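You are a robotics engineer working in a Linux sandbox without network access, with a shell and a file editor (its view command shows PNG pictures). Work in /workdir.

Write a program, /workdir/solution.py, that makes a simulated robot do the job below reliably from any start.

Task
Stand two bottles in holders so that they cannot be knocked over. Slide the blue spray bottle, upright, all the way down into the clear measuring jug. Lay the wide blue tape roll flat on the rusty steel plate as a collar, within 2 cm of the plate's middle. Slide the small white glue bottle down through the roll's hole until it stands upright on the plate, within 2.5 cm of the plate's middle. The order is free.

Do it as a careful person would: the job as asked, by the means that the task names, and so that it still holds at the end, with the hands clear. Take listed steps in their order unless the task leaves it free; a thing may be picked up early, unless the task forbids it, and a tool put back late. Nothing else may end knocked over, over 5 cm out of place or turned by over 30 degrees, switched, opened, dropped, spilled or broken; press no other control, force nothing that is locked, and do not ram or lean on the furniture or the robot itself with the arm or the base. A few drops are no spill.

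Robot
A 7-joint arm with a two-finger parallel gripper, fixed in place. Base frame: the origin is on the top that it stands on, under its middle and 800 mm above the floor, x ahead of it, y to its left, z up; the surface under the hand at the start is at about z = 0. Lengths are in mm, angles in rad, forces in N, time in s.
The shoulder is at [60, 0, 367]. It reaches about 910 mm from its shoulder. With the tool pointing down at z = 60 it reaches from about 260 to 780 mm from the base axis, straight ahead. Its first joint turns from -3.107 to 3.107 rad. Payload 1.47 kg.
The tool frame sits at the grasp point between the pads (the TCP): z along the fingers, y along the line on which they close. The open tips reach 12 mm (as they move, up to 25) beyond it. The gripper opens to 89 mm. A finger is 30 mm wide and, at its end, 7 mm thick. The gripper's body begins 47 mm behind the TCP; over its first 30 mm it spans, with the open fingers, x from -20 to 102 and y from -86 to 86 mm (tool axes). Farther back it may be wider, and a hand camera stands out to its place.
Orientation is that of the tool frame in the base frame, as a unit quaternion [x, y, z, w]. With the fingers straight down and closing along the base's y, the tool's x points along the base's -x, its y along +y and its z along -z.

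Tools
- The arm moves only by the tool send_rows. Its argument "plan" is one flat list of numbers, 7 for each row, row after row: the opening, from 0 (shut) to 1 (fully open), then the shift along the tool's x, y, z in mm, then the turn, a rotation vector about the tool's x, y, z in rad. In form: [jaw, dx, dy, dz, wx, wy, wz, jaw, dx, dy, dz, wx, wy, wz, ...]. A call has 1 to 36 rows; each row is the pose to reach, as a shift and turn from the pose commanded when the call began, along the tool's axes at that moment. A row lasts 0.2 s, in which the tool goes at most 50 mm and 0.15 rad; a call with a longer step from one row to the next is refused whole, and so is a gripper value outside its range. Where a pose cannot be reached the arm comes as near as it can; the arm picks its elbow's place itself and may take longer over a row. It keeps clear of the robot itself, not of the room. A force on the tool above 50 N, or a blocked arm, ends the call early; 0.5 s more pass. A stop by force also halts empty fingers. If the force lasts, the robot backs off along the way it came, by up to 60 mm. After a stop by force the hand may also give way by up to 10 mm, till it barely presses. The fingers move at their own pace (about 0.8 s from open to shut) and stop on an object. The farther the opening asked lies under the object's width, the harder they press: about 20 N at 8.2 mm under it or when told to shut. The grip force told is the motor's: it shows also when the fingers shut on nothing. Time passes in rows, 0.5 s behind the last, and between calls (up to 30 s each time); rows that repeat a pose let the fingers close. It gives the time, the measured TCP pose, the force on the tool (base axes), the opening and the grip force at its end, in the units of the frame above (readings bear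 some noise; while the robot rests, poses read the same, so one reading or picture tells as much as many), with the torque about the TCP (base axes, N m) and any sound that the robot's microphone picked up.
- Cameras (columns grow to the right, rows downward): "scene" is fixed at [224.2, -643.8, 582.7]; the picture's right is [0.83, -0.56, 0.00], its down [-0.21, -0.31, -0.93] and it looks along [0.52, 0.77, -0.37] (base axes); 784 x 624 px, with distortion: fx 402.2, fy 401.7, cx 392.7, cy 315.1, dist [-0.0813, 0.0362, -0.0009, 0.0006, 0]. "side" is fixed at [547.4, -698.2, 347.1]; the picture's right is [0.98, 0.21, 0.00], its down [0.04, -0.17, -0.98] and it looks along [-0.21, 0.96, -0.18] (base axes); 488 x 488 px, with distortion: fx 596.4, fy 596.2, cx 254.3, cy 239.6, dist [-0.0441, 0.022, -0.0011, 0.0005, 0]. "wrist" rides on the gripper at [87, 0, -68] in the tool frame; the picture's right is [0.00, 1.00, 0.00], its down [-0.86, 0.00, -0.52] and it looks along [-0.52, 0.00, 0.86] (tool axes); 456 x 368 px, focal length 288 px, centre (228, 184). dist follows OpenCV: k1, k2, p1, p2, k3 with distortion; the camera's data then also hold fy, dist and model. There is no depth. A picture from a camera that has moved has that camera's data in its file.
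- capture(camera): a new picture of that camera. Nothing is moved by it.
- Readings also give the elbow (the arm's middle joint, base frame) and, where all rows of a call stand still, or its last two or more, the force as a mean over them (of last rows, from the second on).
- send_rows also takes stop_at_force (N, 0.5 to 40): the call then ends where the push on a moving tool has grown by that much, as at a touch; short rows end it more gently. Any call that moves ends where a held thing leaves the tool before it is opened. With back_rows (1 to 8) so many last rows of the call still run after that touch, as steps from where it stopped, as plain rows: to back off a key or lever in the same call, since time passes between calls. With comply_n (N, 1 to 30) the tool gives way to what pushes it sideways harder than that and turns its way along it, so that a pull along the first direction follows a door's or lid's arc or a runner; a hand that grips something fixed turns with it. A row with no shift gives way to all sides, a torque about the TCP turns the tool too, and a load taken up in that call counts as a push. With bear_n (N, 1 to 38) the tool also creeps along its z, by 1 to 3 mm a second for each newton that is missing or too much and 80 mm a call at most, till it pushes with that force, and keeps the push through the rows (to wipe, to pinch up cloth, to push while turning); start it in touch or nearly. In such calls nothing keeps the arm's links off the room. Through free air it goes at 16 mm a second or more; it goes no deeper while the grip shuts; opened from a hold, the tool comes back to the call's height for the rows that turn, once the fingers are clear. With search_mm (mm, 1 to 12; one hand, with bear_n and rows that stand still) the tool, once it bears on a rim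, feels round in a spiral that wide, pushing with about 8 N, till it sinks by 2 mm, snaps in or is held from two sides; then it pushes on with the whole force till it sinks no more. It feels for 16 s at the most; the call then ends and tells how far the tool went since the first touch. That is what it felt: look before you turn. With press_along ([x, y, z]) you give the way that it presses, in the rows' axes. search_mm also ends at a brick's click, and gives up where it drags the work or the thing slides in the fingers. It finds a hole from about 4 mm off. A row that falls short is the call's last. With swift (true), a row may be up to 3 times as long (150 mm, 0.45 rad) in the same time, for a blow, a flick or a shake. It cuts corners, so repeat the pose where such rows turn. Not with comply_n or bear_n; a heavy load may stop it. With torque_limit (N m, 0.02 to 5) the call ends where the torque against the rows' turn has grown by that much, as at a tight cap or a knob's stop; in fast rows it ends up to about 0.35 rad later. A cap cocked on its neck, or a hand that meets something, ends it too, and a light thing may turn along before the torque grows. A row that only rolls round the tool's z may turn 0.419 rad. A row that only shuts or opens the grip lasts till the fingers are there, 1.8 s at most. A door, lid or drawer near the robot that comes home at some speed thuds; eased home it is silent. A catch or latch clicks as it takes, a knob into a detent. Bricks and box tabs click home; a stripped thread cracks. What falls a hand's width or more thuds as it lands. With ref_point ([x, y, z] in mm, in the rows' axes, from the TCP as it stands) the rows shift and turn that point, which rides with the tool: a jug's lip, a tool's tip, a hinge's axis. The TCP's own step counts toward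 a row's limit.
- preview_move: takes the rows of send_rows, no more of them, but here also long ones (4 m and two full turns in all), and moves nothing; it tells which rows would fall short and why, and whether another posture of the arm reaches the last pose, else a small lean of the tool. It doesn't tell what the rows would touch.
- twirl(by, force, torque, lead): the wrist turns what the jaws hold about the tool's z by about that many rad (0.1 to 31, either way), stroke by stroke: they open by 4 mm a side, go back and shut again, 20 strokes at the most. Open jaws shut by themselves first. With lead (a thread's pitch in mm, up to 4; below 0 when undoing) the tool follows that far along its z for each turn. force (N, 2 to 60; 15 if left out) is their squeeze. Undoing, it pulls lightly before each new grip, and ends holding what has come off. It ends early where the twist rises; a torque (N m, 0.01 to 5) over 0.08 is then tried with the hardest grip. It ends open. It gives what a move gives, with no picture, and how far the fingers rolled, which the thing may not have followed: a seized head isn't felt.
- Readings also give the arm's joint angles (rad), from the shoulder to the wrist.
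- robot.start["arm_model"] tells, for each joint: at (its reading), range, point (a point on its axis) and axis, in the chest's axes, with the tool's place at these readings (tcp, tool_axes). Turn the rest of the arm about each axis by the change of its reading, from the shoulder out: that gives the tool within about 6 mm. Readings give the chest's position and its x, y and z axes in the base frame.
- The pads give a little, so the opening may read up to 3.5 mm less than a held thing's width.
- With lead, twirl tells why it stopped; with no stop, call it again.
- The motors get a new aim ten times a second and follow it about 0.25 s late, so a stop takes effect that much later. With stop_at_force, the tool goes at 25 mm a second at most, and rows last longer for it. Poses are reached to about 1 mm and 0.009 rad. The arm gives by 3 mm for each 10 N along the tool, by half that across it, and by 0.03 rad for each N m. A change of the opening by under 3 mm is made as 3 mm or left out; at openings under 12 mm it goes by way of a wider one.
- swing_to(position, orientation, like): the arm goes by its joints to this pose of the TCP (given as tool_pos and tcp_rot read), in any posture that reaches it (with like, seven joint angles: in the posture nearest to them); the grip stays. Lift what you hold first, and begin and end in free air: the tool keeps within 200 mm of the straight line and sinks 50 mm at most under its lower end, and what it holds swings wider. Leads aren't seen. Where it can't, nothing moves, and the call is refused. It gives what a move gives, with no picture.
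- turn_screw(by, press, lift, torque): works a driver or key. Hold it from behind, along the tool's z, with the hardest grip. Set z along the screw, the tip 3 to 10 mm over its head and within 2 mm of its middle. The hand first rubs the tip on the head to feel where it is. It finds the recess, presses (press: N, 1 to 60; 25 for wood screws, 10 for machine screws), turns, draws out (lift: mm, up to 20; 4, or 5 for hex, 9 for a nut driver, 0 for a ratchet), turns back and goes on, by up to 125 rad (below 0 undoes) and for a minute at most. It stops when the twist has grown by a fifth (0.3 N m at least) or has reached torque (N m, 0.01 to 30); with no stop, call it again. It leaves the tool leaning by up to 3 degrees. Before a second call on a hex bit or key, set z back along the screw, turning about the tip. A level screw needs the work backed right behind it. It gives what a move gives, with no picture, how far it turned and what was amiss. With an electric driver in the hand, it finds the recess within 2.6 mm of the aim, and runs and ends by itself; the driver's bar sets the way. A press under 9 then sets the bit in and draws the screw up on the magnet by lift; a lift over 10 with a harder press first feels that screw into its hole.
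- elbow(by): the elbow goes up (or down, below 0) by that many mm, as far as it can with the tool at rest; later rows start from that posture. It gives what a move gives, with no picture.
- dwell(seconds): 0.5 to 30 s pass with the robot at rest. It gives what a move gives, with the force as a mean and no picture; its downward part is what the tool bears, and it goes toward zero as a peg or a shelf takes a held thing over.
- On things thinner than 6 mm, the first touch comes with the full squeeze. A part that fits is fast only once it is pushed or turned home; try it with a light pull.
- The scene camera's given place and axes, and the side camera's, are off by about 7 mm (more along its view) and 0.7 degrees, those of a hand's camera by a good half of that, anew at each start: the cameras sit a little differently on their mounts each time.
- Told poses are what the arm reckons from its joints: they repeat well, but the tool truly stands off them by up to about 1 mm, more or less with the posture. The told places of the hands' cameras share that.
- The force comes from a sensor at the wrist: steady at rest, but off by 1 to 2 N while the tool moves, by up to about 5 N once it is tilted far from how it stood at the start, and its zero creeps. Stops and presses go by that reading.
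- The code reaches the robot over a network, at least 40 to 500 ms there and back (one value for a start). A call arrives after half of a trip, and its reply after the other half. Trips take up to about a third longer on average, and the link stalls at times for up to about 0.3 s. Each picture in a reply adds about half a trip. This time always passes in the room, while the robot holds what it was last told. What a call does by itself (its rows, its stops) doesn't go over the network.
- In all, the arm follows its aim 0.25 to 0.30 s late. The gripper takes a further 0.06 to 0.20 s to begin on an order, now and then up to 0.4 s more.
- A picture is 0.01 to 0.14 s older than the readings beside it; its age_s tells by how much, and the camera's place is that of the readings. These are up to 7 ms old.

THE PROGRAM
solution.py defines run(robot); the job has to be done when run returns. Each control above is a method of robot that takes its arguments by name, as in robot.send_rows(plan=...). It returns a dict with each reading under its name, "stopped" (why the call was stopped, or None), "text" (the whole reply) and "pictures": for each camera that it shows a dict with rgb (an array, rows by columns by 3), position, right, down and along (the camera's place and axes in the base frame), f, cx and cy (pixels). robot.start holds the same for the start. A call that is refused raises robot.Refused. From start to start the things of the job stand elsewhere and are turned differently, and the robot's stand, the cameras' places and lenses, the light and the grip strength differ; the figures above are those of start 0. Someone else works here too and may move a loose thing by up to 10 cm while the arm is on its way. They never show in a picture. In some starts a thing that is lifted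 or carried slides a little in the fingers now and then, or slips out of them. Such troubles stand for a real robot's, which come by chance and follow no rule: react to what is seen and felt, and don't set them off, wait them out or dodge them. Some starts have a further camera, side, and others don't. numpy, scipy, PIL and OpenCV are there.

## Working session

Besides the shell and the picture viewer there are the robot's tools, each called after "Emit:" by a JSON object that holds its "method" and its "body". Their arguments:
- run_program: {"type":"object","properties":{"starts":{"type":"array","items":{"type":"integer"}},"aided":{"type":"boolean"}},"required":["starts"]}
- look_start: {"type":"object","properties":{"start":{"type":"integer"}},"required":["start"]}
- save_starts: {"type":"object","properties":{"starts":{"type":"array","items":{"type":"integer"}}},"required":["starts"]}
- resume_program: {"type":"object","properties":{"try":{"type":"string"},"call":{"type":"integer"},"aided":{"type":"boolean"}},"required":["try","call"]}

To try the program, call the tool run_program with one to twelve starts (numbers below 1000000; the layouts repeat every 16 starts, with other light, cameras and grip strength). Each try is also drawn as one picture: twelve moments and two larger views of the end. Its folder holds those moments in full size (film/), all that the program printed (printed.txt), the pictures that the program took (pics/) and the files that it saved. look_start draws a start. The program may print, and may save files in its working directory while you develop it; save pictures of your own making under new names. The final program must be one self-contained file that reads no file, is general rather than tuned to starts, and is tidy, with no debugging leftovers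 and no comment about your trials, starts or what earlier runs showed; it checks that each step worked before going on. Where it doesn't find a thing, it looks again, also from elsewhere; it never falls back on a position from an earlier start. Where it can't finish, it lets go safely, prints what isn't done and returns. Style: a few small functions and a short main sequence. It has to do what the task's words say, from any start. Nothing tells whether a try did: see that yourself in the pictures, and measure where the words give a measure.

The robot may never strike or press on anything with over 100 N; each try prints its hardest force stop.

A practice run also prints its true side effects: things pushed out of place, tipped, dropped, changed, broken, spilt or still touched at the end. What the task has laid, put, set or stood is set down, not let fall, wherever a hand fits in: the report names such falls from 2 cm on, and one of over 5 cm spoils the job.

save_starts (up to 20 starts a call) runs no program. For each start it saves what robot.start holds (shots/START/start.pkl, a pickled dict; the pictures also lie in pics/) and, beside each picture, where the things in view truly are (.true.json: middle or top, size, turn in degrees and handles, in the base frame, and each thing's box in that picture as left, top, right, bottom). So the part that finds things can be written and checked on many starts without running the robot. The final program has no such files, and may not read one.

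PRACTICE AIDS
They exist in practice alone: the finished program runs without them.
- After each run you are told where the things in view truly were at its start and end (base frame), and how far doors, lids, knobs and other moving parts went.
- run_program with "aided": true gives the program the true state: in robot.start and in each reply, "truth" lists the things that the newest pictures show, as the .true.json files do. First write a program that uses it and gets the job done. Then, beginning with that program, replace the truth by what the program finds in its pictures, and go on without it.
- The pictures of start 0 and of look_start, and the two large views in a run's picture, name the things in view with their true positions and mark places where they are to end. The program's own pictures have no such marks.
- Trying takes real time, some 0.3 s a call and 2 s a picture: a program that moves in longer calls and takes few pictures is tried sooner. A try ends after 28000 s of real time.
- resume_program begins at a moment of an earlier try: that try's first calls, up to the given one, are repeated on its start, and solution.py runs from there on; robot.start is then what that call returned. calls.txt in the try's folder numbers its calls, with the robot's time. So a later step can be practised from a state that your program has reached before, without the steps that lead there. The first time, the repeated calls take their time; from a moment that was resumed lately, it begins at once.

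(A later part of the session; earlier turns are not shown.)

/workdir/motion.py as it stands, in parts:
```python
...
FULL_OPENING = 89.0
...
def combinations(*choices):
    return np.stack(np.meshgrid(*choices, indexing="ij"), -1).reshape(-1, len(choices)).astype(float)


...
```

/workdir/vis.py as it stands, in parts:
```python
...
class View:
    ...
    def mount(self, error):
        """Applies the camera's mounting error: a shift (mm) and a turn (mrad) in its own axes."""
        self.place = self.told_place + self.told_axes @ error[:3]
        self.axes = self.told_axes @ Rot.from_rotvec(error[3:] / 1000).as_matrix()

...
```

Emit:
{"method": "run_program", "body": {"starts": [2,3,6,8,9,10,11,12,13,14,15,21], "aided": true}}

```text
start 2: the program ran to its end; ended at 96 s after 76 calls; force stops 0; side effects: none; picture: runs/007_start2/film.png
truly, at the start (base frame, mm): spray bottle middle [286.0, 246.0, 112.0], turned 28.0 degrees; measuring jug middle [739.0, 176.0, 73.0], turned -109.0 degrees; masking tape middle [493.0, 255.0, 13.0], turned -137.0 degrees; steel plate middle [603.0, 398.0, 6.0], turned -18.0 degrees; glue bottle middle [400.0, 429.0, 62.0], turned 72.0 degrees; rubber stamp middle [417.0, -106.0, 39.0], turned -157.0 degrees; tape measure middle [495.0, -212.0, 33.0], turned -115.0 degrees; lot card middle [350.0, 4.0, 1.0], turned -118.0 degrees; bolt middle [350.0, -223.0, 9.0], turned -130.0 degrees; spray bottle trigger middle [259.0, 231.0, 180.0], turned to -0.0 degrees (shut 0.0, open 20.0); motorcycle battery middle [382.0, -311.0, 61.0], turned -135.0 degrees; ink pad middle [261.0, -148.0, 8.0], turned -135.0 degrees; yellow charging connector middle [579.0, -310.0, 17.0], turned -135.0 degrees;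 bolt middle [265.0, -293.0, 9.0], turned -165.0 degrees
truly, at the end (base frame, mm): spray bottle middle [286.0, 246.0, 112.0], turned 28.0 degrees; measuring jug middle [739.0, 176.0, 73.0], turned -109.0 degrees; masking tape middle [493.0, 255.0, 13.0], turned -137.0 degrees; steel plate middle [603.0, 398.0, 6.0], turned -18.0 degrees; glue bottle middle [400.0, 429.0, 62.0], turned 72.0 degrees; spray bottle trigger middle [259.0, 231.0, 180.0], turned to -0.0 degrees (shut 0.0, open 20.0); pail handle middle [740.0, 488.0, 223.0], turned to -0.0 degrees (shut 0.0, open 237.0)
truly, parts that move: spray bottle trigger turns from 0 (shut) to 20 (open) degrees: -0 at the start, -0 to -0 on the way, -0 at the end; pail handle turns from 0 (shut) to 237 (open) degrees: -0 at the start, -0 to -0 on the way, -0 at the end; front green latch turns from 0 (shut) to 180 (open) degrees: -0 at the start, -0 to -0 on the way, -0 at the end

start 3: the program ran to its end; ended at 107 s after 74 calls; force stops 0; side effects: none; picture: runs/007_start3/film.png
truly, at the start (base frame, mm): spray bottle middle [272.0, 137.0, 112.0], turned -72.0 degrees; measuring jug middle [434.0, 91.0, 73.0], turned -139.0 degrees; masking tape middle [799.0, 188.0, 13.0], turned 166.0 degrees; steel plate middle [474.0, 356.0, 6.0], turned -144.0 degrees; glue bottle middle [385.0, 421.0, 62.0], turned 40.0 degrees; spray bottle trigger middle [262.0, 166.0, 180.0], turned to -0.0 degrees (shut 0.0, open 20.0); lot card middle [315.0, -32.0, 1.0], turned -118.0 degrees; pail handle middle [705.0, 453.0, 223.0], turned to -0.0 degrees (shut 0.0, open 237.0); rubber stamp middle [382.0, -141.0, 39.0], turned -157.0 degrees
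truly, at the end (base frame, mm): spray bottle middle [272.0, 137.0, 112.0], turned -72.0 degrees; measuring jug middle [434.0, 91.0, 73.0], turned -139.0 degrees; masking tape middle [799.0, 188.0, 13.0], turned 166.0 degrees; steel plate middle [474.0, 356.0, 6.0], turned -144.0 degrees; glue bottle middle [385.0, 421.0, 62.0], turned 40.0 degrees; pail handle middle [705.0, 453.0, 223.0], turned to -0.0 degrees (shut 0.0, open 237.0); spray bottle trigger middle [262.0, 166.0, 180.0], turned to -0.0 degrees (shut 0.0, open 20.0); perforated steel strip middle [856.0, 429.0, 227.0], turned -137.0 degrees; red pail middle [830.0, 514.0, 180.0], turned -135.0 degrees
truly, parts that move: spray bottle trigger turns from 0 (shut) to 20 (open) degrees: -0 at the start, -0 to -0 on the way, -0 at the end; pail handle turns from 0 (shut) to 237 (open) degrees: -0 at the start, -0 to -0 on the way, -0 at the end; front green latch turns from 0 (shut) to 180 (open) degrees: -0 at the start, -0 to -0 on the way, -0 at the end

start 6: the program ran to its end; ended at 111 s after 88 calls; force stops 0; side effects: none; picture: runs/007_start6/film.png
truly, at the start (base frame, mm): spray bottle middle [496.0, 352.0, 112.0], turned 71.0 degrees; measuring jug middle [235.0, 152.0, 73.0], turned -133.0 degrees; masking tape middle [249.0, -57.0, 13.0], turned 106.0 degrees; steel plate middle [539.0, 198.0, 6.0], turned -131.0 degrees; glue bottle middle [233.0, 333.0, 62.0], turned -156.0 degrees; spray bottle trigger middle [486.0, 323.0, 180.0], turned to -0.0 degrees (shut 0.0, open 20.0); pail handle middle [524.0, 2.0, 223.0], turned to -0.0 degrees (shut 0.0, open 237.0); perforated steel strip middle [500.0, -149.0, 227.0], turned 133.0 degrees; lot card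 middle [39.0, 392.0, 1.0], turned 152.0 degrees
truly, at the end (base frame, mm): spray bottle middle [496.0, 352.0, 112.0], turned 71.0 degrees; measuring jug middle [235.0, 152.0, 73.0], turned -133.0 degrees; masking tape middle [249.0, -57.0, 13.0], turned 106.0 degrees; steel plate middle [539.0, 198.0, 6.0], turned -131.0 degrees; glue bottle middle [233.0, 333.0, 62.0], turned -156.0 degrees; spray bottle trigger middle [486.0, 323.0, 180.0], turned to -0.0 degrees (shut 0.0, open 20.0); lot card middle [39.0, 392.0, 1.0], turned 152.0 degrees; rubber stamp middle [-71.0, 325.0, 39.0], turned 113.0 degrees
truly, parts that move: spray bottle trigger turns from 0 (shut) to 20 (open) degrees: -0 at the start, -0 to -0 on the way, -0 at the end; pail handle turns from 0 (shut) to 237 (open) degrees: -0 at the start, -0 to -0 on the way, -0 at the end; front green latch turns from 0 (shut) to 180 (open) degrees: -0 at the start, -0 to -0 on the way, -0 at the end

start 8: the program ran to its end; ended at 114 s after 79 calls; force stops 0; side effects: none; picture: runs/007_start8/film.png
truly, at the start (base frame, mm): spray bottle middle [406.0, 484.0, 112.0], turned -64.0 degrees; measuring jug middle [236.0, 241.0, 73.0], turned 60.0 degrees; masking tape middle [466.0, 179.0, 13.0], turned -15.0 degrees; steel plate middle [734.0, 115.0, 6.0], turned 125.0 degrees; glue bottle middle [412.0, 352.0, 62.0], turned 169.0 degrees; pail handle middle [524.0, 2.0, 223.0], turned to -0.0 degrees (shut 0.0, open 237.0); red pail middle [585.0, -123.0, 180.0], turned 135.0 degrees; big screwdriver middle [268.0, -399.0, 14.0], turned -147.0 degrees
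truly, at the end (base frame, mm): spray bottle middle [406.0, 484.0, 112.0], turned -64.0 degrees; measuring jug middle [236.0, 241.0, 73.0], turned 60.0 degrees; masking tape middle [466.0, 179.0, 13.0], turned -15.0 degrees; steel plate middle [734.0, 115.0, 6.0], turned 125.0 degrees; glue bottle middle [412.0, 352.0, 62.0], turned 169.0 degrees; spray bottle trigger middle [393.0, 512.0, 180.0], turned to -0.0 degrees (shut 0.0, open 20.0); pail handle middle [524.0, 2.0, 223.0], turned to -0.0 degrees (shut 0.0, open 237.0)
truly, parts that move: pail handle turns from 0 (shut) to 237 (open) degrees: -0 at the start, -0 to -0 on the way, -0 at the end; front green latch turns from 0 (shut) to 180 (open) degrees: -0 at the start, -0 to -0 on the way, -0 at the end; spray bottle trigger turns from 0 (shut) to 20 (open) degrees: -0 at the start, -0 to -0 on the way, -0 at the end

start 9: the program ran to its end; ended at 106 s after 76 calls; force stops 0; side effects: none; picture: runs/007_start9/film.png
truly, at the start (base frame, mm): spray bottle middle [217.0, 179.0, 112.0], turned -73.0 degrees; measuring jug middle [636.0, 119.0, 73.0], turned 73.0 degrees; masking tape middle [706.0, 396.0, 13.0], turned 22.0 degrees; steel plate middle [539.0, 552.0, 6.0], turned 157.0 degrees; glue bottle middle [484.0, 327.0, 62.0], turned -53.0 degrees; rubber stamp middle [453.0, -71.0, 39.0], turned -157.0 degrees; tape measure middle [530.0, -177.0, 33.0], turned -115.0 degrees; motorcycle battery middle [417.0, -276.0, 61.0], turned -135.0 degrees; bolt middle [385.0, -187.0, 9.0], turned -130.0 degrees; lot card middle [385.0, 39.0, 1.0], turned -118.0 degrees; ink pad middle [297.0, -113.0, 8.0], turned -135.0 degrees; bolt middle [301.0, -258.0, 9.0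], turned -165.0 degrees; spray bottle trigger middle [208.0, 209.0, 180.0], turned to -0.0 degrees (shut 0.0, open 20.0); yellow charging connector middle [614.0, -274.0, 17.0], turned -135.0 degrees
truly, at the end (base frame, mm): spray bottle middle [217.0, 179.0, 112.0], turned -73.0 degrees; measuring jug middle [636.0, 119.0, 73.0], turned 73.0 degrees; masking tape middle [706.0, 396.0, 13.0], turned 22.0 degrees; steel plate middle [539.0, 552.0, 6.0], turned 157.0 degrees; glue bottle middle [484.0, 327.0, 62.0], turned -53.0 degrees; pail handle middle [776.0, 524.0, 223.0], turned to -0.0 degrees (shut 0.0, open 237.0); spray bottle trigger middle [208.0, 209.0, 180.0], turned to -0.0 degrees (shut 0.0, open 20.0); lot card middle [385.0, 39.0, 1.0], turned -118.0 degrees; perforated steel strip middle [927.0, 500.0, 227.0], turned -137.0 degrees
truly, parts that move: spray bottle trigger turns from 0 (shut) to 20 (open) degrees: -0 at the start, -0 to -0 on the way, -0 at the end; pail handle turns from 0 (shut) to 237 (open) degrees: -0 at the start, -0 to -0 on the way, -0 at the end

start 10: the program ran to its end; ended at 88 s after 74 calls; force stops 0; side effects: none; picture: runs/007_start10/film.png
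truly, at the start (base frame, mm): spray bottle middle [271.0, 269.0, 112.0], turned -41.0 degrees; measuring jug middle [637.0, -20.0, 73.0], turned -46.0 degrees; masking tape middle [744.0, 252.0, 13.0], turned 55.0 degrees; steel plate middle [599.0, 475.0, 6.0], turned 29.0 degrees; glue bottle middle [496.0, 325.0, 62.0], turned 79.0 degrees; spray bottle trigger middle [248.0, 289.0, 180.0], turned to -0.0 degrees (shut 0.0, open 20.0)
truly, at the end (base frame, mm): spray bottle middle [271.0, 269.0, 112.0], turned -41.0 degrees; measuring jug middle [637.0, -20.0, 73.0], turned -46.0 degrees; masking tape middle [744.0, 252.0, 13.0], turned 55.0 degrees; steel plate middle [599.0, 475.0, 6.0], turned 29.0 degrees; glue bottle middle [496.0, 325.0, 62.0], turned 79.0 degrees; spray bottle trigger middle [248.0, 289.0, 180.0], turned to -0.0 degrees (shut 0.0, open 20.0); pail handle middle [776.0, 524.0, 223.0], turned to -0.0 degrees (shut 0.0, open 237.0); lot card middle [385.0, 39.0, 1.0], turned -118.0 degrees
truly, parts that move: spray bottle trigger turns from 0 (shut) to 20 (open) degrees: -0 at the start, -0 to -0 on the way, -0 at the end; pail handle turns from 0 (shut) to 237 (open) degrees: -0 at the start, -0 to -0 on the way, -0 at the end

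start 11: the program ran to its end; ended at 93 s after 74 calls; force stops 0; side effects: none; picture: runs/007_start11/film.png
truly, at the start (base frame, mm): spray bottle middle [209.0, 299.0, 112.0], turned 93.0 degrees; measuring jug middle [413.0, 114.0, 73.0], turned -5.0 degrees; masking tape middle [671.0, 180.0, 13.0], turned -133.0 degrees; steel plate middle [525.0, 656.0, 6.0], turned 40.0 degrees; glue bottle middle [414.0, 315.0, 62.0], turned 1.0 degrees; pail handle middle [634.0, 453.0, 223.0], turned to -0.0 degrees (shut 0.0, open 237.0); spray bottle trigger middle [211.0, 269.0, 180.0], turned to -0.0 degrees (shut 0.0, open 20.0); perforated steel strip middle [786.0, 429.0, 227.0], turned -137.0 degrees; red pail middle [759.0, 514.0, 180.0], turned -135.0 degrees; lot card middle [244.0, -32.0, 1.0], turned -118.0 degrees; flat file middle [861.0, 459.0, 198.0], turned -137.0 degrees
truly, at the end (base frame, mm): spray bottle middle [209.0, 299.0, 112.0], turned 93.0 degrees; measuring jug middle [413.0, 114.0, 73.0], turned -5.0 degrees; masking tape middle [671.0, 180.0, 13.0], turned -133.0 degrees; steel plate middle [525.0, 656.0, 6.0], turned 40.0 degrees; glue bottle middle [414.0, 315.0, 62.0], turned 1.0 degrees; spray bottle trigger middle [211.0, 269.0, 180.0], turned to -0.0 degrees (shut 0.0, open 20.0); pail handle middle [634.0, 453.0, 223.0], turned to -0.0 degrees (shut 0.0, open 237.0); perforated steel strip middle [786.0, 429.0, 227.0], turned -137.0 degrees; red pail middle [759.0, 514.0, 180.0], turned -135.0 degrees
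truly, parts that move: pail handle turns from 0 (shut) to 237 (open) degrees: -0 at the start, -0 to -0 on the way, -0 at the end; spray bottle trigger turns from 0 (shut) to 20 (open) degrees: -0 at the start, -0 to -0 on the way, -0 at the end; front green latch turns from 0 (shut) to 180 (open) degrees: -0 at the start, -0 to -0 on the way, -0 at the end

start 12: the program ran to its end; ended at 110 s after 74 calls; force stops 0; side effects: none; picture: runs/007_start12/film.png
truly, at the start (base frame, mm): spray bottle middle [439.0, 219.0, 112.0], turned 117.0 degrees; measuring jug middle [678.0, -20.0, 73.0], turned 64.0 degrees; masking tape middle [787.0, 219.0, 13.0], turned -25.0 degrees; steel plate middle [549.0, 472.0, 6.0], turned -49.0 degrees; glue bottle middle [380.0, 508.0, 62.0], turned -162.0 degrees; spray bottle trigger middle [452.0, 192.0, 180.0], turned to -0.0 degrees (shut 0.0, open 20.0); lot card middle [385.0, 39.0, 1.0], turned -118.0 degrees; rubber stamp middle [453.0, -71.0, 39.0], turned -157.0 degrees; pail handle middle [776.0, 524.0, 223.0], turned to -0.0 degrees (shut 0.0, open 237.0)
truly, at the end (base frame, mm): spray bottle middle [439.0, 219.0, 112.0], turned 117.0 degrees; measuring jug middle [678.0, -20.0, 73.0], turned 64.0 degrees; masking tape middle [787.0, 219.0, 13.0], turned -25.0 degrees; steel plate middle [549.0, 472.0, 6.0], turned -49.0 degrees; glue bottle middle [380.0, 508.0, 62.0], turned -162.0 degrees; spray bottle trigger middle [452.0, 192.0, 180.0], turned to -0.0 degrees (shut 0.0, open 20.0); pail handle middle [776.0, 524.0, 223.0], turned to -0.0 degrees (shut 0.0, open 237.0)
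truly, parts that move: spray bottle trigger turns from 0 (shut) to 20 (open) degrees: -0 at the start, -0 to -0 on the way, -0 at the end; pail handle turns from 0 (shut) to 237 (open) degrees: -0 at the start, -0 to -0 on the way, -0 at the end; front green latch turns from 0 (shut) to 180 (open) degrees: -0 at the start, -0 to -0 on the way, -0 at the end

start 13: the program ran to its end; ended at 88 s after 70 calls; force stops 0; side effects: none; picture: runs/007_start13/film.png
truly, at the start (base frame, mm): spray bottle middle [368.0, 348.0, 112.0], turned 3.0 degrees; measuring jug middle [563.0, 153.0, 73.0], turned 164.0 degrees; masking tape middle [689.0, 320.0, 13.0], turned -7.0 degrees; steel plate middle [520.0, 426.0, 6.0], turned -57.0 degrees; glue bottle middle [260.0, 454.0, 62.0], turned -15.0 degrees; spray bottle trigger middle [337.0, 346.0, 180.0], turned to -0.0 degrees (shut 0.0, open 20.0); lot card middle [350.0, 74.0, 1.0], turned -118.0 degrees
truly, at the end (base frame, mm): spray bottle middle [368.0, 348.0, 112.0], turned 3.0 degrees; measuring jug middle [563.0, 153.0, 73.0], turned 164.0 degrees; masking tape middle [689.0, 320.0, 13.0], turned -7.0 degrees; steel plate middle [520.0, 426.0, 6.0], turned -57.0 degrees; glue bottle middle [260.0, 454.0, 62.0], turned -15.0 degrees; spray bottle trigger middle [337.0, 346.0, 180.0], turned to -0.0 degrees (shut 0.0, open 20.0)
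truly, parts that move: spray bottle trigger turns from 0 (shut) to 20 (open) degrees: -0 at the start, -0 to -0 on the way, -0 at the end; pail handle turns from 0 (shut) to 237 (open) degrees: -0 at the start, -0 to -0 on the way, -0 at the end

start 14: the program ran to its end; ended at 101 s after 81 calls; force stops 0; side effects: none; picture: runs/007_start14/film.png
truly, at the start (base frame, mm): spray bottle middle [176.0, 227.0, 112.0], turned -28.0 degrees; measuring jug middle [743.0, 71.0, 73.0], turned -68.0 degrees; masking tape middle [747.0, 398.0, 13.0], turned -174.0 degrees; steel plate middle [551.0, 589.0, 6.0], turned 147.0 degrees; glue bottle middle [510.0, 347.0, 62.0], turned -75.0 degrees; spray bottle trigger middle [148.0, 241.0, 180.0], turned to -0.0 degrees (shut 0.0, open 20.0); lot card middle [385.0, 39.0, 1.0], turned -118.0 degrees; rubber stamp middle [453.0, -71.0, 39.0], turned -157.0 degrees; ink pad middle [297.0, -113.0, 8.0], turned -135.0 degrees
truly, at the end (base frame, mm): spray bottle middle [176.0, 227.0, 112.0], turned -28.0 degrees; measuring jug middle [743.0, 71.0, 73.0], turned -68.0 degrees; masking tape middle [747.0, 398.0, 13.0], turned -174.0 degrees; steel plate middle [551.0, 589.0, 6.0], turned 147.0 degrees; glue bottle middle [510.0, 347.0, 62.0], turned -75.0 degrees; pail handle middle [776.0, 524.0, 223.0], turned to -0.0 degrees (shut 0.0, open 237.0); perforated steel strip middle [927.0, 500.0, 227.0], turned -137.0 degrees; spray bottle trigger middle [148.0, 241.0, 180.0], turned to -0.0 degrees (shut 0.0, open 20.0); lot card middle [385.0, 39.0, 1.0], turned -118.0 degrees
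truly, parts that move: spray bottle trigger turns from 0 (shut) to 20 (open) degrees: -0 at the start, -0 to -0 on the way, -0 at the end; pail handle turns from 0 (shut) to 237 (open) degrees: -0 at the start, -0 to -0 on the way, -0 at the end

start 15: the program ran to its end; ended at 110 s after 73 calls; force stops 0; side effects: none; picture: runs/007_start15/film.png
truly, at the start (base frame, mm): spray bottle middle [440.0, 352.0, 112.0], turned -57.0 degrees; measuring jug middle [722.0, 144.0, 73.0], turned -162.0 degrees; masking tape middle [608.0, 294.0, 13.0], turned 28.0 degrees; steel plate middle [627.0, 521.0, 6.0], turned 45.0 degrees; glue bottle middle [459.0, 564.0, 62.0], turned 74.0 degrees; spray bottle trigger middle [423.0, 377.0, 180.0], turned to -0.0 degrees (shut 0.0, open 20.0); lot card middle [421.0, 74.0, 1.0], turned -118.0 degrees; rubber stamp middle [488.0, -35.0, 39.0], turned -157.0 degrees; ink pad middle [332.0, -78.0, 8.0], turned -135.0 degrees; tape measure middle [566.0, -141.0, 33.0], turned -115.0 degrees; bolt middle [421.0, -152.0, 9.0], turned -130.0 degrees
truly, at the end (base frame, mm): spray bottle middle [440.0, 352.0, 112.0], turned -57.0 degrees; measuring jug middle [722.0, 144.0, 73.0], turned -162.0 degrees; masking tape middle [608.0, 294.0, 13.0], turned 28.0 degrees; steel plate middle [627.0, 521.0, 6.0], turned 45.0 degrees; glue bottle middle [459.0, 564.0, 62.0], turned 74.0 degrees; spray bottle trigger middle [423.0, 377.0, 180.0], turned to -0.0 degrees (shut 0.0, open 20.0); pail handle middle [811.0, 559.0, 223.0], turned to -0.0 degrees (shut 0.0, open 237.0)
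truly, parts that move: spray bottle trigger turns from 0 (shut) to 20 (open) degrees: -0 at the start, -0 to -0 on the way, -0 at the end; pail handle turns from 0 (shut) to 237 (open) degrees: -0 at the start, -0 to -0 on the way, -0 at the end

start 21: the program ran to its end; ended at 107 s after 85 calls; force stops 0; side effects: none; picture: runs/007_start21/film.png
truly, at the start (base frame, mm): spray bottle middle [268.0, 2.0, 112.0], turned 123.0 degrees; measuring jug middle [585.0, -477.0, 73.0], turned 14.0 degrees; masking tape middle [549.0, -293.0, 13.0], turned 41.0 degrees; steel plate middle [744.0, 45.0, 6.0], turned -78.0 degrees; glue bottle middle [564.0, -81.0, 62.0], turned 0.0 degrees; spray bottle trigger middle [284.0, -24.0, 180.0], turned to -0.0 degrees (shut 0.0, open 20.0); rubber stamp middle [270.0, -320.0, 39.0], turned 158.0 degrees; lot card middle [300.0, -195.0, 1.0], turned -163.0 degrees; tape measure middle [250.0, -450.0, 33.0], turned -160.0 degrees; ink pad middle [130.0, -240.0, 8.0], turned 180.0 degrees; bolt middle [140.0, -355.0, 9.0], turned -175.0 degrees; motorcycle battery middle [100.0, -440.0, 61.0], turned 180.0 degrees; bolt middle [30.0, -345.0, 9.0], turned 150.0 degrees; yellow charging connector middle [240.0, -578.0, 17.0], turned -180.0 degrees
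truly, at the end (base frame, mm): spray bottle middle [268.0, 2.0, 112.0], turned 123.0 degrees; measuring jug middle [585.0, -477.0, 73.0], turned 14.0 degrees; masking tape middle [549.0, -293.0, 13.0], turned 41.0 degrees; steel plate middle [744.0, 45.0, 6.0], turned -78.0 degrees; glue bottle middle [564.0, -81.0, 62.0], turned 0.0 degrees; spray bottle trigger middle [284.0, -24.0, 180.0], turned to -0.0 degrees (shut 0.0, open 20.0); pail handle middle [919.0, -129.0, 223.0], turned to -0.0 degrees (shut 0.0, open 237.0); lot card middle [300.0, -195.0, 1.0], turned -163.0 degrees; rubber stamp middle [270.0, -320.0, 39.0], turned 158.0 degrees
truly, parts that move: spray bottle trigger turns from 0 (shut) to 20 (open) degrees: -0 at the start, -0 to -0 on the way, -0 at the end; pail handle turns from 0 (shut) to 237 (open) degrees: -0 at the start, -0 to -0 on the way, -0 at the end
```

```bash
cd /workdir && cat > sight.py <<'E'


def rings(*levels):
    """Points on level circles, each given as (radius, z)."""
    angle = np.linspace(0, 2 * np.pi, 32, endpoint=False)
    return np.vstack([np.c_[r * np.cos(angle), r * np.sin(angle), np.full(32, z)] for r, z in levels])


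# A thing is a list of convex parts. Each has weights for the step across its outline in brightness,
# blueness, redness and grain, and for a thin line along the outline in the same four.
BLUE = np.array([0, 2.5, 0, 0, 0, 0, 0, 0])
PARTS = {
    "spray": [(rings((41, 3), (41, 85), (22, 122)) * [1, 0.65, 1], BLUE),
              (combinations([-46, 37], [-12, 12], [199, 223]), [2, 1, 0, 0, 0, 0, 0, 0]),
              (combinations([-59, -46], [-8, 8], [206, 221]), BLUE)],
    "jug": [(rings((50, 0), (59, 145)), [-5, 3, 0, 0, 0, 0, 0, 0]),
            (rings((49, 3)), [5, 0, 0, 0, 0, 0, 0, 0]),
            (rings((58.5, 145)), [0, 0, 0, 0, 0, 5, 0, 0])],
    "tape": [(rings((55.5, 0), (55.5, 25)), BLUE), (rings((41, 25)), -BLUE)],
    "plate": [(combinations([-85, 85], [-55, 55], [0, 12]), [-3, 2, 0, 0, 0, 0, 0, 0])],
    "glue": [(rings((18, 1), (18, 88), (13.5, 123)), [3, 3, 0, 0, 0, 0, 0, 0])],
    "pail": [(rings((130, 0), (150, 361)), [0, 0, 2, 0, 0, 0, 0, 0])],
}
YAWS = {"spray": np.radians(np.arange(0, 360, 24)), "plate": np.radians(np.arange(0, 180, 15))}


def placed(points, stances):
    """A stance is (x, y, z, yaw, pitch, roll) of the middle of a thing's foot."""
    return points @ np.swapaxes(Rot.from_euler("ZYX", stances[..., 3:]).as_matrix(), -1, -2) + stances[..., None, :3]


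class View:
    """One picture of the hand camera."""

    def __init__(self, picture, reply):
        self.focal, self.middle = picture["f"], np.array([picture["cx"], picture["cy"]]) - 0.5
        self.place = self.told_place = np.array(picture["position"], float)
        self.axes = self.told_axes = Rot.from_matrix(np.array([picture[k] for k in ("right", "down", "along")]).T).as_matrix()
        self.grey = cv2.cvtColor(picture["rgb"], cv2.COLOR_RGB2GRAY)
        red, green, blue = np.log(picture["rgb"].astype(np.float32) + 12).transpose(2, 0, 1)
        bright = (red + green + blue) / 3
        grain = np.log(0.004 + cv2.GaussianBlur(np.abs(bright - cv2.GaussianBlur(bright, (0, 0), 1.5)), (0, 0), 1.5))
        cues = np.dstack([bright, blue - (red + green) / 2, red - green, grain])
        self.layers = [cv2.GaussianBlur(cues, (0, 0), 0.6 * 2 ** level) for level in range(4)]
        for side in (-1, 1):
            finger = [(x, side * (reply["grip_width"] / 2 + y), z) for x in (-17, 17)
                      for y, z in ((-2, 27), (9, 27), (-2, -45), (45, -45))]
            self.hide(Rot.from_quat(reply["tcp_rot"]).apply(finger) + reply["tool_pos"])

    def hide(self, points):
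        """Leaves out of account what a convex body covers."""
        for layer in self.layers:
            cv2.fillConvexPoly(layer, cv2.convexHull(self.project(points).astype(np.int32)), [np.nan] * 4)

    def project(self, points):
        local = (points - self.place) @ self.axes
        return (local[..., :2] * self.focal / np.maximum(local[..., 2:], 1) + self.middle).astype(np.float32)

    def outline(self, part, stance, count):
        """Evenly spread points on a part's outline, and the outward direction at each in the picture."""
        pixels = self.project(placed(part, stance))
        corners = cv2.convexHull(pixels, returnPoints=False)[:, 0]
        corners = np.r_[corners, corners[0]]
        sides = np.diff(pixels[corners], axis=0)
        lengths = np.linalg.norm(sides, axis=1) + 1e-6
        run = np.r_[0, np.cumsum(lengths)]
        at = (np.arange(count) + 0.5) / count * run[-1]
        outward = (sides[:, ::-1] * [1, -1] / lengths[:, None])[np.searchsorted(run, at) - 1]
        return np.stack([np.interp(at, run, column) for column in part[corners].T], 1), outward.astype(np.float32)

    def contrasts(self, part, stances, blur, count):
        """Steps and lines across a part's outline, for stances that lie close together; NaN where unseen."""
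        middle = stances.mean(0)
        points, outward = self.outline(part, middle, count)
        pixels = self.project(placed(points, stances))
        gap = float(np.clip(blur * self.focal / np.linalg.norm(middle[:3] + part.mean(0) - self.place), 1.5, 16))
        layer = self.layers[int(np.log2(gap / 1.3))]
        inner, on, outer = (cv2.remap(layer, pixels + k * gap * outward, None, cv2.INTER_LINEAR,
                                      borderValue=[np.nan] * 4) for k in (-1, 0, 1))
        return np.concatenate([inner - outer, 2 * on - inner - outer], -1)


def match(views, name, stances, blur, count=48):
    """How well the views show the thing at each stance: near 0 for not at all, 1 at best."""
    total, seen = np.zeros((2, len(stances)))
    for view in views:
        for part, weights in PARTS[name]:
            evidence = np.tanh(view.contrasts(part, stances, blur, count) @ np.float32(weights))
            total += np.nansum(evidence, 1)
            seen += np.isfinite(evidence).sum(1)
    return total / (seen + 0.1 * len(views) * count * len(PARTS[name]) + 1e-9)


class Mount:
    """The camera's mounting error, found from how the bench's grain falls on the same spots in all views."""

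    def __init__(self):
        self.views, self.marks, self.pairs, self.error = [], [], [], np.zeros(6)

    def apply(self, view):
        view.place = view.told_place + view.told_axes @ self.error[:3]
        view.axes = view.told_axes @ Rot.from_rotvec(self.error[3:] / 1000).as_matrix()

    @staticmethod
    def on_bench(marks, error):
        """A mark is a camera's place, its axes and a ray in those axes."""
        axes = marks[:, 3:12].reshape(-1, 3, 3)
        place = marks[:, :3] + axes @ error[:3]
        ray = np.einsum("nij,nj->ni", axes, Rot.from_rotvec(error[3:] / 1000).apply(marks[:, 12:]))
        return place[:, :2] - ray[:, :2] * place[:, 2:] / np.minimum(ray[:, 2:], -0.05)

    def add(self, view):
        self.views.append(view)
        spots, looks = cv2.SIFT_create(900, contrastThreshold=0.02).detectAndCompute(view.grey, None)
        if len(spots) < 10:
            return
        marks = np.array([(*view.told_place, *view.told_axes.ravel(), *(spot.pt - view.middle) / view.focal, 1) for spot in spots])
        for other, other_looks in self.marks:
            i, j = np.array([(m.queryIdx, m.trainIdx) for m in cv2.BFMatcher(crossCheck=True).match(looks, other_looks)]).T
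            near = np.linalg.norm(self.on_bench(marks[i], self.error) - self.on_bench(other[j], self.error), axis=1) < 20
            if near.sum() > 8:
                self.pairs += list(zip(marks[i[near]], other[j[near]]))
        self.marks.append((marks, looks))

    def fit(self):
        first, second = np.reshape(self.pairs, (-1, 2, 15)).transpose(1, 0, 2).copy()

        def mismatch(error):
            return np.r_[(self.on_bench(first, error) - self.on_bench(second, error)).ravel(), error / 5]

        for loss in ("soft_l1", "cauchy") if self.pairs else ():
            self.error = least_squares(mismatch, self.error, loss=loss).x
        for view in self.views:
            self.apply(view)
E
cat > dev.py <<'E'
import pickle, glob, sys, time, os
import cv2, numpy as np
from scipy.optimize import least_squares
cv2.setNumThreads(1)
np.set_printoptions(suppress=True, linewidth=200, precision=2)
exec(open('motion.py').read()); exec(open('sight.py').read())
NAMES = {"spray": "spray bottle", "jug": "measuring jug", "tape": "masking tape", "plate": "steel plate", "glue": "glue bottle", "pail": "red pail"}
def truths(L):
    T={}; out=[]
    for e in L:
        for t in e['truth'] or []:
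            for k,n in NAMES.items():
                if t['name']==n:
                    a=np.radians(t['yaw']); off={"spray":8,"jug":-15}.get(k,0)
                    T[k]=np.array([t['centre'][0]+off*np.cos(a),t['centre'][1]+off*np.sin(a),t['foot_top_z'][0],a if k in('spray','plate','jug') else 0,0,0]); T[k+'_tilt']=t['tilt']
        out.append(dict(T))
    for o in out:
        for p in out:
            for k in p: o.setdefault(k,p[k])
    return out
def load(run, n=None):
    L=pickle.load(open(f'runs/{run}/log.pkl','rb')); V=[View(e['pic'],e['state']) for e in L]
    for v,e,t in zip(V,L,truths(L)): v.tag=e['tag']; v.T=t; v.rgb=e['pic']['rgb']; v.state=e['state']
    M=Mount(); f=f'runs/{run}/mount.npy'
    if os.path.exists(f): M.error=np.load(f)
    else:
        for v in [v for v in V if v.tag[:4] in('surv','look')][:21]: M.add(v)
        M.fit(); np.save(f,M.error)
    for v in V: M.apply(v)
    return V
def runs(pat='00[567]_*'): return sorted(os.path.basename(os.path.dirname(p)) for p in glob.glob(f'runs/{pat}/log.pkl'))
def draw(v,name,stance,im=None,col=(0,255,0)):
    im=v.rgb[...,::-1].copy() if im is None else im
    for part,_ in PARTS[name]:
        pts,n=v.outline(part,stance,40)
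        for p in v.project(placed(pts,stance)):
            if np.abs(p).max()<3000: cv2.circle(im,(int(round(p[0])),int(round(p[1]))),0,col,-1)
    return im
E
cat > c1.py <<'E'
from dev import *
for r in runs('007_*'):
    L=pickle.load(open(f'runs/{r}/log.pkl','rb')); V=[View(e['pic'],e['state']) for e in L]
    M=Mount(); t=time.time(); es=[]
    for i,v in enumerate(V):
        M.add(v)
        if i in (10,14,20): M.fit(); es.append(M.error.copy())
    print(r,len(M.pairs),es[-1].round(1),(es[0]-es[-1]).round(1),(es[1]-es[-1]).round(1),round(time.time()-t,1))
    np.save(f'runs/{r}/mount.npy',M.error)
E
python c1.py
```

```text
007_start10 19973 [  3.2  -1.4   2.3  -2.2   2.4 -10.9] [-0.8 -1.6 -0.2 -1.9  0.8  0. ] [ 0.3  0.3 -0.2  0.2 -0.3  0.3] 5.5
007_start11 15831 [ 2.  -1.  -4.  -8.3 -2.8 -5.1] [-0.4 -0.9  0.1 -1.   0.4  0. ] [-0.  -0.3  0.1 -0.4  0.   0.2] 5.2
007_start12 16703 [-1.7  6.5  1.8 -1.3  1.  -3.1] [-0.6 -0.5  0.3 -0.8  0.6 -0.3] [ 0.   0.2  0.3  0.1 -0.1 -0.2] 5.2
007_start13 18251 [3.9 0.7 0.  4.3 0.6 3. ] [ 0.4 -0.8 -0.1 -1.1 -0.4  0.1] [-0.2 -0.   0.1 -0.1  0.2 -0. ] 5.5
007_start14 19461 [  6.1  -1.7  -4.8   1.3 -10.4   2.8] [-0.3 -0.7  0.3 -1.   0.5  0.5] [ 0.  -0.1  0.2 -0.3  0.2  0.5] 5.7
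007_start15 17813 [-1.2 -1.8 -0.6  0.3 -2.3  3.1] [-0.5 -2.2 -0.5 -2.2  0.4 -0.4] [-0.3 -0.  -0.1  0.2  0.3 -0.1] 5.4
007_start2 13421 [-5.5  4.5 -8.6  2.5 -4.6 -5.9] [ 0.1 -1.5 -0.2 -1.9 -0.2 -0.3] [-0.  -0.3 -0.1 -0.4 -0.  -0.3] 5.1
007_start21 14050 [2.1 0.1 2.  2.2 4.3 2.8] [-0.3 -1.4 -0.2 -2.   0.4  0.6] [-0.4 -0.6 -0.  -0.8  0.5  0.4] 3.7
007_start3 18913 [ 2.8  1.5 -0.4  4.3  5.2 -0.4] [-0.6  0.   0.4 -0.6  0.6 -0.4] [ 0.1 -0.1  0.3 -0.5 -0.2 -0.2] 5.2
007_start6 15253 [-1.1  0.1 -0.4 -1.4  0.4 -2.6] [-0.  -1.2  0.1 -1.9  0.1  0.4] [-0.1 -0.3  0.2 -0.5  0.1  0.2] 5.0
007_start8 12457 [  0.3   3.9  -6.2  -0.8 -10.1  -6. ] [-0.3 -1.2  0.2 -1.7  0.3 -0.1] [ 0.1 -0.2 -0.1 -0.2  0.1  0.2] 5.0
007_start9 20183 [ 2.2 -3.2 -4.5  9.3  0.1 -0.9] [-0.3 -0.8  0.1 -1.2  0.3  0.5] [-0.1 -0.1  0.2 -0.3  0.2  0.4] 5.2
```

```bash
cd /workdir && cat > c2.py <<'E'
from dev import *
rows=[]
for r in ['007_start3','007_start8','007_start14']:
    V=load(r); row=[]
    for n in ('jug','spray','plate','tape','glue'):
        v=[v for v in V if v.tag=='look '+n][1]
        im=cv2.resize(v.rgb[...,::-1],None,fx=2,fy=2,interpolation=cv2.INTER_CUBIC)
        for part,_ in PARTS[n]:
            pts,nn=v.outline(part,v.T[n],40)
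            for p in v.project(placed(pts,v.T[n])): cv2.circle(im,(int(round(p[0]*2+.5)),int(round(p[1]*2+.5))),1,(0,255,0),-1)
        row.append(im[368-170:368+170,456-170:456+170])
    rows.append(np.hstack(row))
V=load('007_start8'); row=[]
for v in V[2:6]:
    im=draw(v,'pail',v.T['pail']); im[np.isnan(v.layers[0][...,0])]//=2; im[np.isnan(v.layers[0][...,0]),0]+=80; row.append(cv2.resize(im,(425,343)))
rows.append(np.hstack(row))
cv2.imwrite('v/a.png',np.vstack(rows))
E
python c2.py
```

```text
(no output)
```

View /workdir/v/a.png

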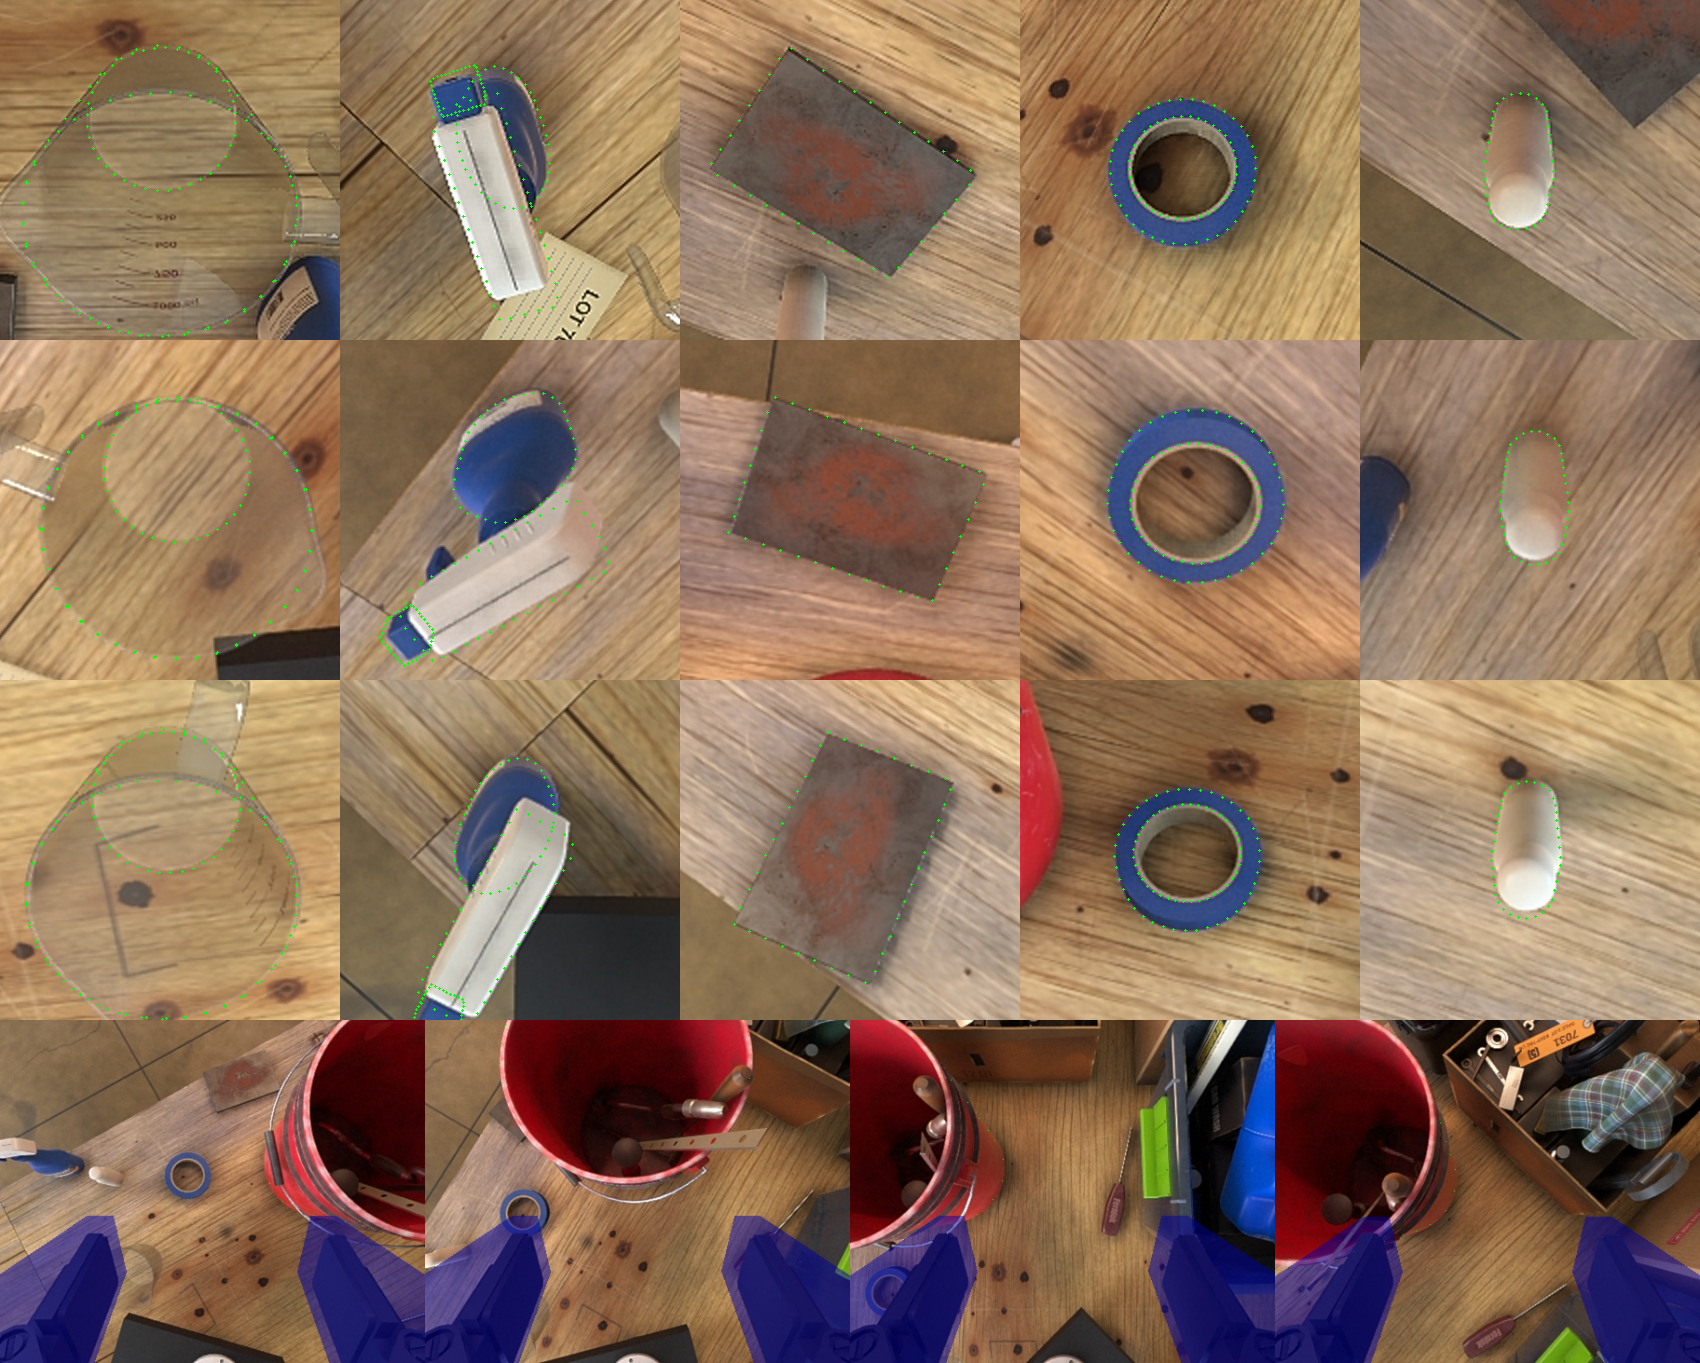

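```bash
cd /workdir && python - <<'E'
s=open('sight.py').read()
s=s.replace('''            finger = [(x, side * (reply["grip_width"] / 2 + y), z) for x in (-17, 17)
                      for y, z in ((-2, 27), (9, 27), (-2, -45), (45, -45))]''','''            finger = [(x, side * (width / 2 + y), z) for x in (-16, 16) for y, z in ((-2, tip), (8, tip), (-2, -45), (32, -45))]''')
s=s.replace('''        for side in (-1, 1):
            finger''','''        width = reply["grip_width"]
        tip = 26 - 12 * (width / FULL_OPENING) ** 2
        for side in (-1, 1):
            finger''')
open('sight.py','w').write(s)
E
cat > c3.py <<'E'
from dev import *
VS=[v for r in runs() for v in load(r) if v.tag[:4] in ('look','hove')]
print(len(VS))
def sel(n): return [v for v in VS if v.tag.endswith(n) and v.T[n][2]<2 and v.T[n+'_tilt']<1 and (n not in('jug','plate') or min(np.linalg.norm(v.T[n][:2]-v.T[k][:2]) for k in ('spray','tape'))>70)]
def score(n,part,w,vs):
    return np.nanmean(np.concatenate([np.tanh(v.contrasts(part,v.T[n][None],0,48)[0]@np.float32(w)) for v in vs]))
def fit(n,k,f,p):
    vs=sel(n); w=PARTS[n][k][1]; p=np.array(p,float); b=b0=score(n,f(p),w,vs)
    for step in (3,1.5,1,.5):
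      for rep in range(2):
        for i in range(len(p)):
            for d in (step,-step):
                q=p.copy(); q[i]+=d; s=score(n,f(q),w,vs)
                if s>b+3e-4: b,p=s,q; break
    C=np.concatenate([v.contrasts(f(p),v.T[n][None],0,48)[0] for v in vs])
    print(n,k,len(vs),p,round(b0,2),round(b,2),'\n   med',np.nanmedian(C,0),'\n   mad',np.nanmedian(np.abs(C-np.nanmedian(C,0)),0)*1.48)
fit('spray',0,lambda p:rings((p[0],p[1]),(p[0],p[2]),(p[3],p[4]))*[1,p[5]/p[0],1],[41,3,85,22,122,26])
fit('spray',1,lambda p:np.array([(x,s*p[0],z) for s in(-1,1) for x,z in p[1:].reshape(-1,2)]),[12,-46,199,-46,224,20,224,37,210,37,185])
fit('spray',2,lambda p:combinations([p[0],p[1]],[-p[2],p[2]],[p[3],p[4]]),[-59,-46,8,206,221])
fit('jug',0,lambda p:rings((p[0],0),(p[1],145)),[50,59])
fit('jug',1,lambda p:rings((p[0],p[1])),[49,3])
fit('jug',2,lambda p:rings((p[0],p[1])),[58.5,145])
fit('tape',0,lambda p:rings((p[0],p[1]),(p[0],25)),[55.5,0])
fit('tape',1,lambda p:rings((p[0],p[1])),[41,25])
fit('plate',0,lambda p:combinations([-p[0],p[0]],[-p[1],p[1]],[p[2],p[3]]),[85,55,0,12])
fit('glue',0,lambda p:rings((p[0],p[1]),(p[0],p[2]),(p[3],p[4])),[18,1,88,13.5,123])
E
time python c3.py
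```

```text
277
spray 0 48 [ 41.5  -3.   82.   22.5 132.5  27. ] 0.4 0.42 
   med [-0.01  0.2  -0.08  0.04  0.01  0.    0.    0.09] 
   mad [0.15 0.3  0.11 0.52 0.09 0.05 0.02 0.2 ]
spray 1 48 [ 12.  -38.5 203.5 -43.  223.   21.5 221.   33.5 210.   40.  185. ] 0.44 0.64 
   med [ 0.44  0.08 -0.05 -0.15  0.05 -0.01  0.01  0.32] 
   mad [0.32 0.18 0.09 0.47 0.28 0.11 0.06 0.14]
spray 2 48 [-56.5 -45.5   7.5 218.  221.5] 0.49 0.73 
   med [-0.25  0.48 -0.26 -0.02  0.01  0.02  0.03  0.24] 
   mad [0.25 0.26 0.16 0.49 0.22 0.15 0.09 0.16]
jug 0 40 [51. 60.] 0.31 0.34 
   med [-0.05  0.06 -0.02  0.06  0.    0.   -0.    0.08] 
   mad [0.09 0.07 0.03 0.3  0.06 0.04 0.02 0.13]
jug 1 40 [49.  4.] 0.46 0.46 
   med [ 0.13  0.06 -0.03  0.09 -0.    0.   -0.    0.09] 
   mad [0.08 0.03 0.02 0.26 0.05 0.02 0.01 0.1 ]
jug 2 40 [ 58.5 145.5] 0.19 0.19 
   med [-0.04  0.   -0.   -0.13  0.02  0.04 -0.02  0.09] 
   mad [0.09 0.08 0.03 0.3  0.07 0.05 0.02 0.13]
tape 0 54 [56. -1.] 0.9 0.92 
   med [-0.13  0.69 -0.34 -0.12  0.04  0.03  0.06  0.23] 
   mad [0.17 0.12 0.08 0.31 0.1  0.17 0.06 0.12]
tape 1 54 [41.5 25. ] 0.9 0.9 
   med [ 0.38 -0.62  0.28  0.69  0.03 -0.03  0.07  0.27] 
   mad [0.1  0.08 0.06 0.28 0.28 0.13 0.04 0.08]
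plate 0 44 [ 85.5  55.5 -11.   11. ] 0.47 0.5 
   med [-0.16  0.05 -0.02  0.12  0.02 -0.   -0.    0.22] 
   mad [0.14 0.05 0.03 0.36 0.12 0.03 0.02 0.14]
glue 0 45 [ 18.    1.   86.5  13.5 119. ] 0.63 0.68 
   med [ 0.25  0.09 -0.06 -0.16  0.02  0.02 -0.01  0.3 ] 
   mad [0.17 0.08 0.05 0.35 0.15 0.05 0.03 0.14]
real	1m33.762s
user	1m9.338s
sys	0m5.123s
```

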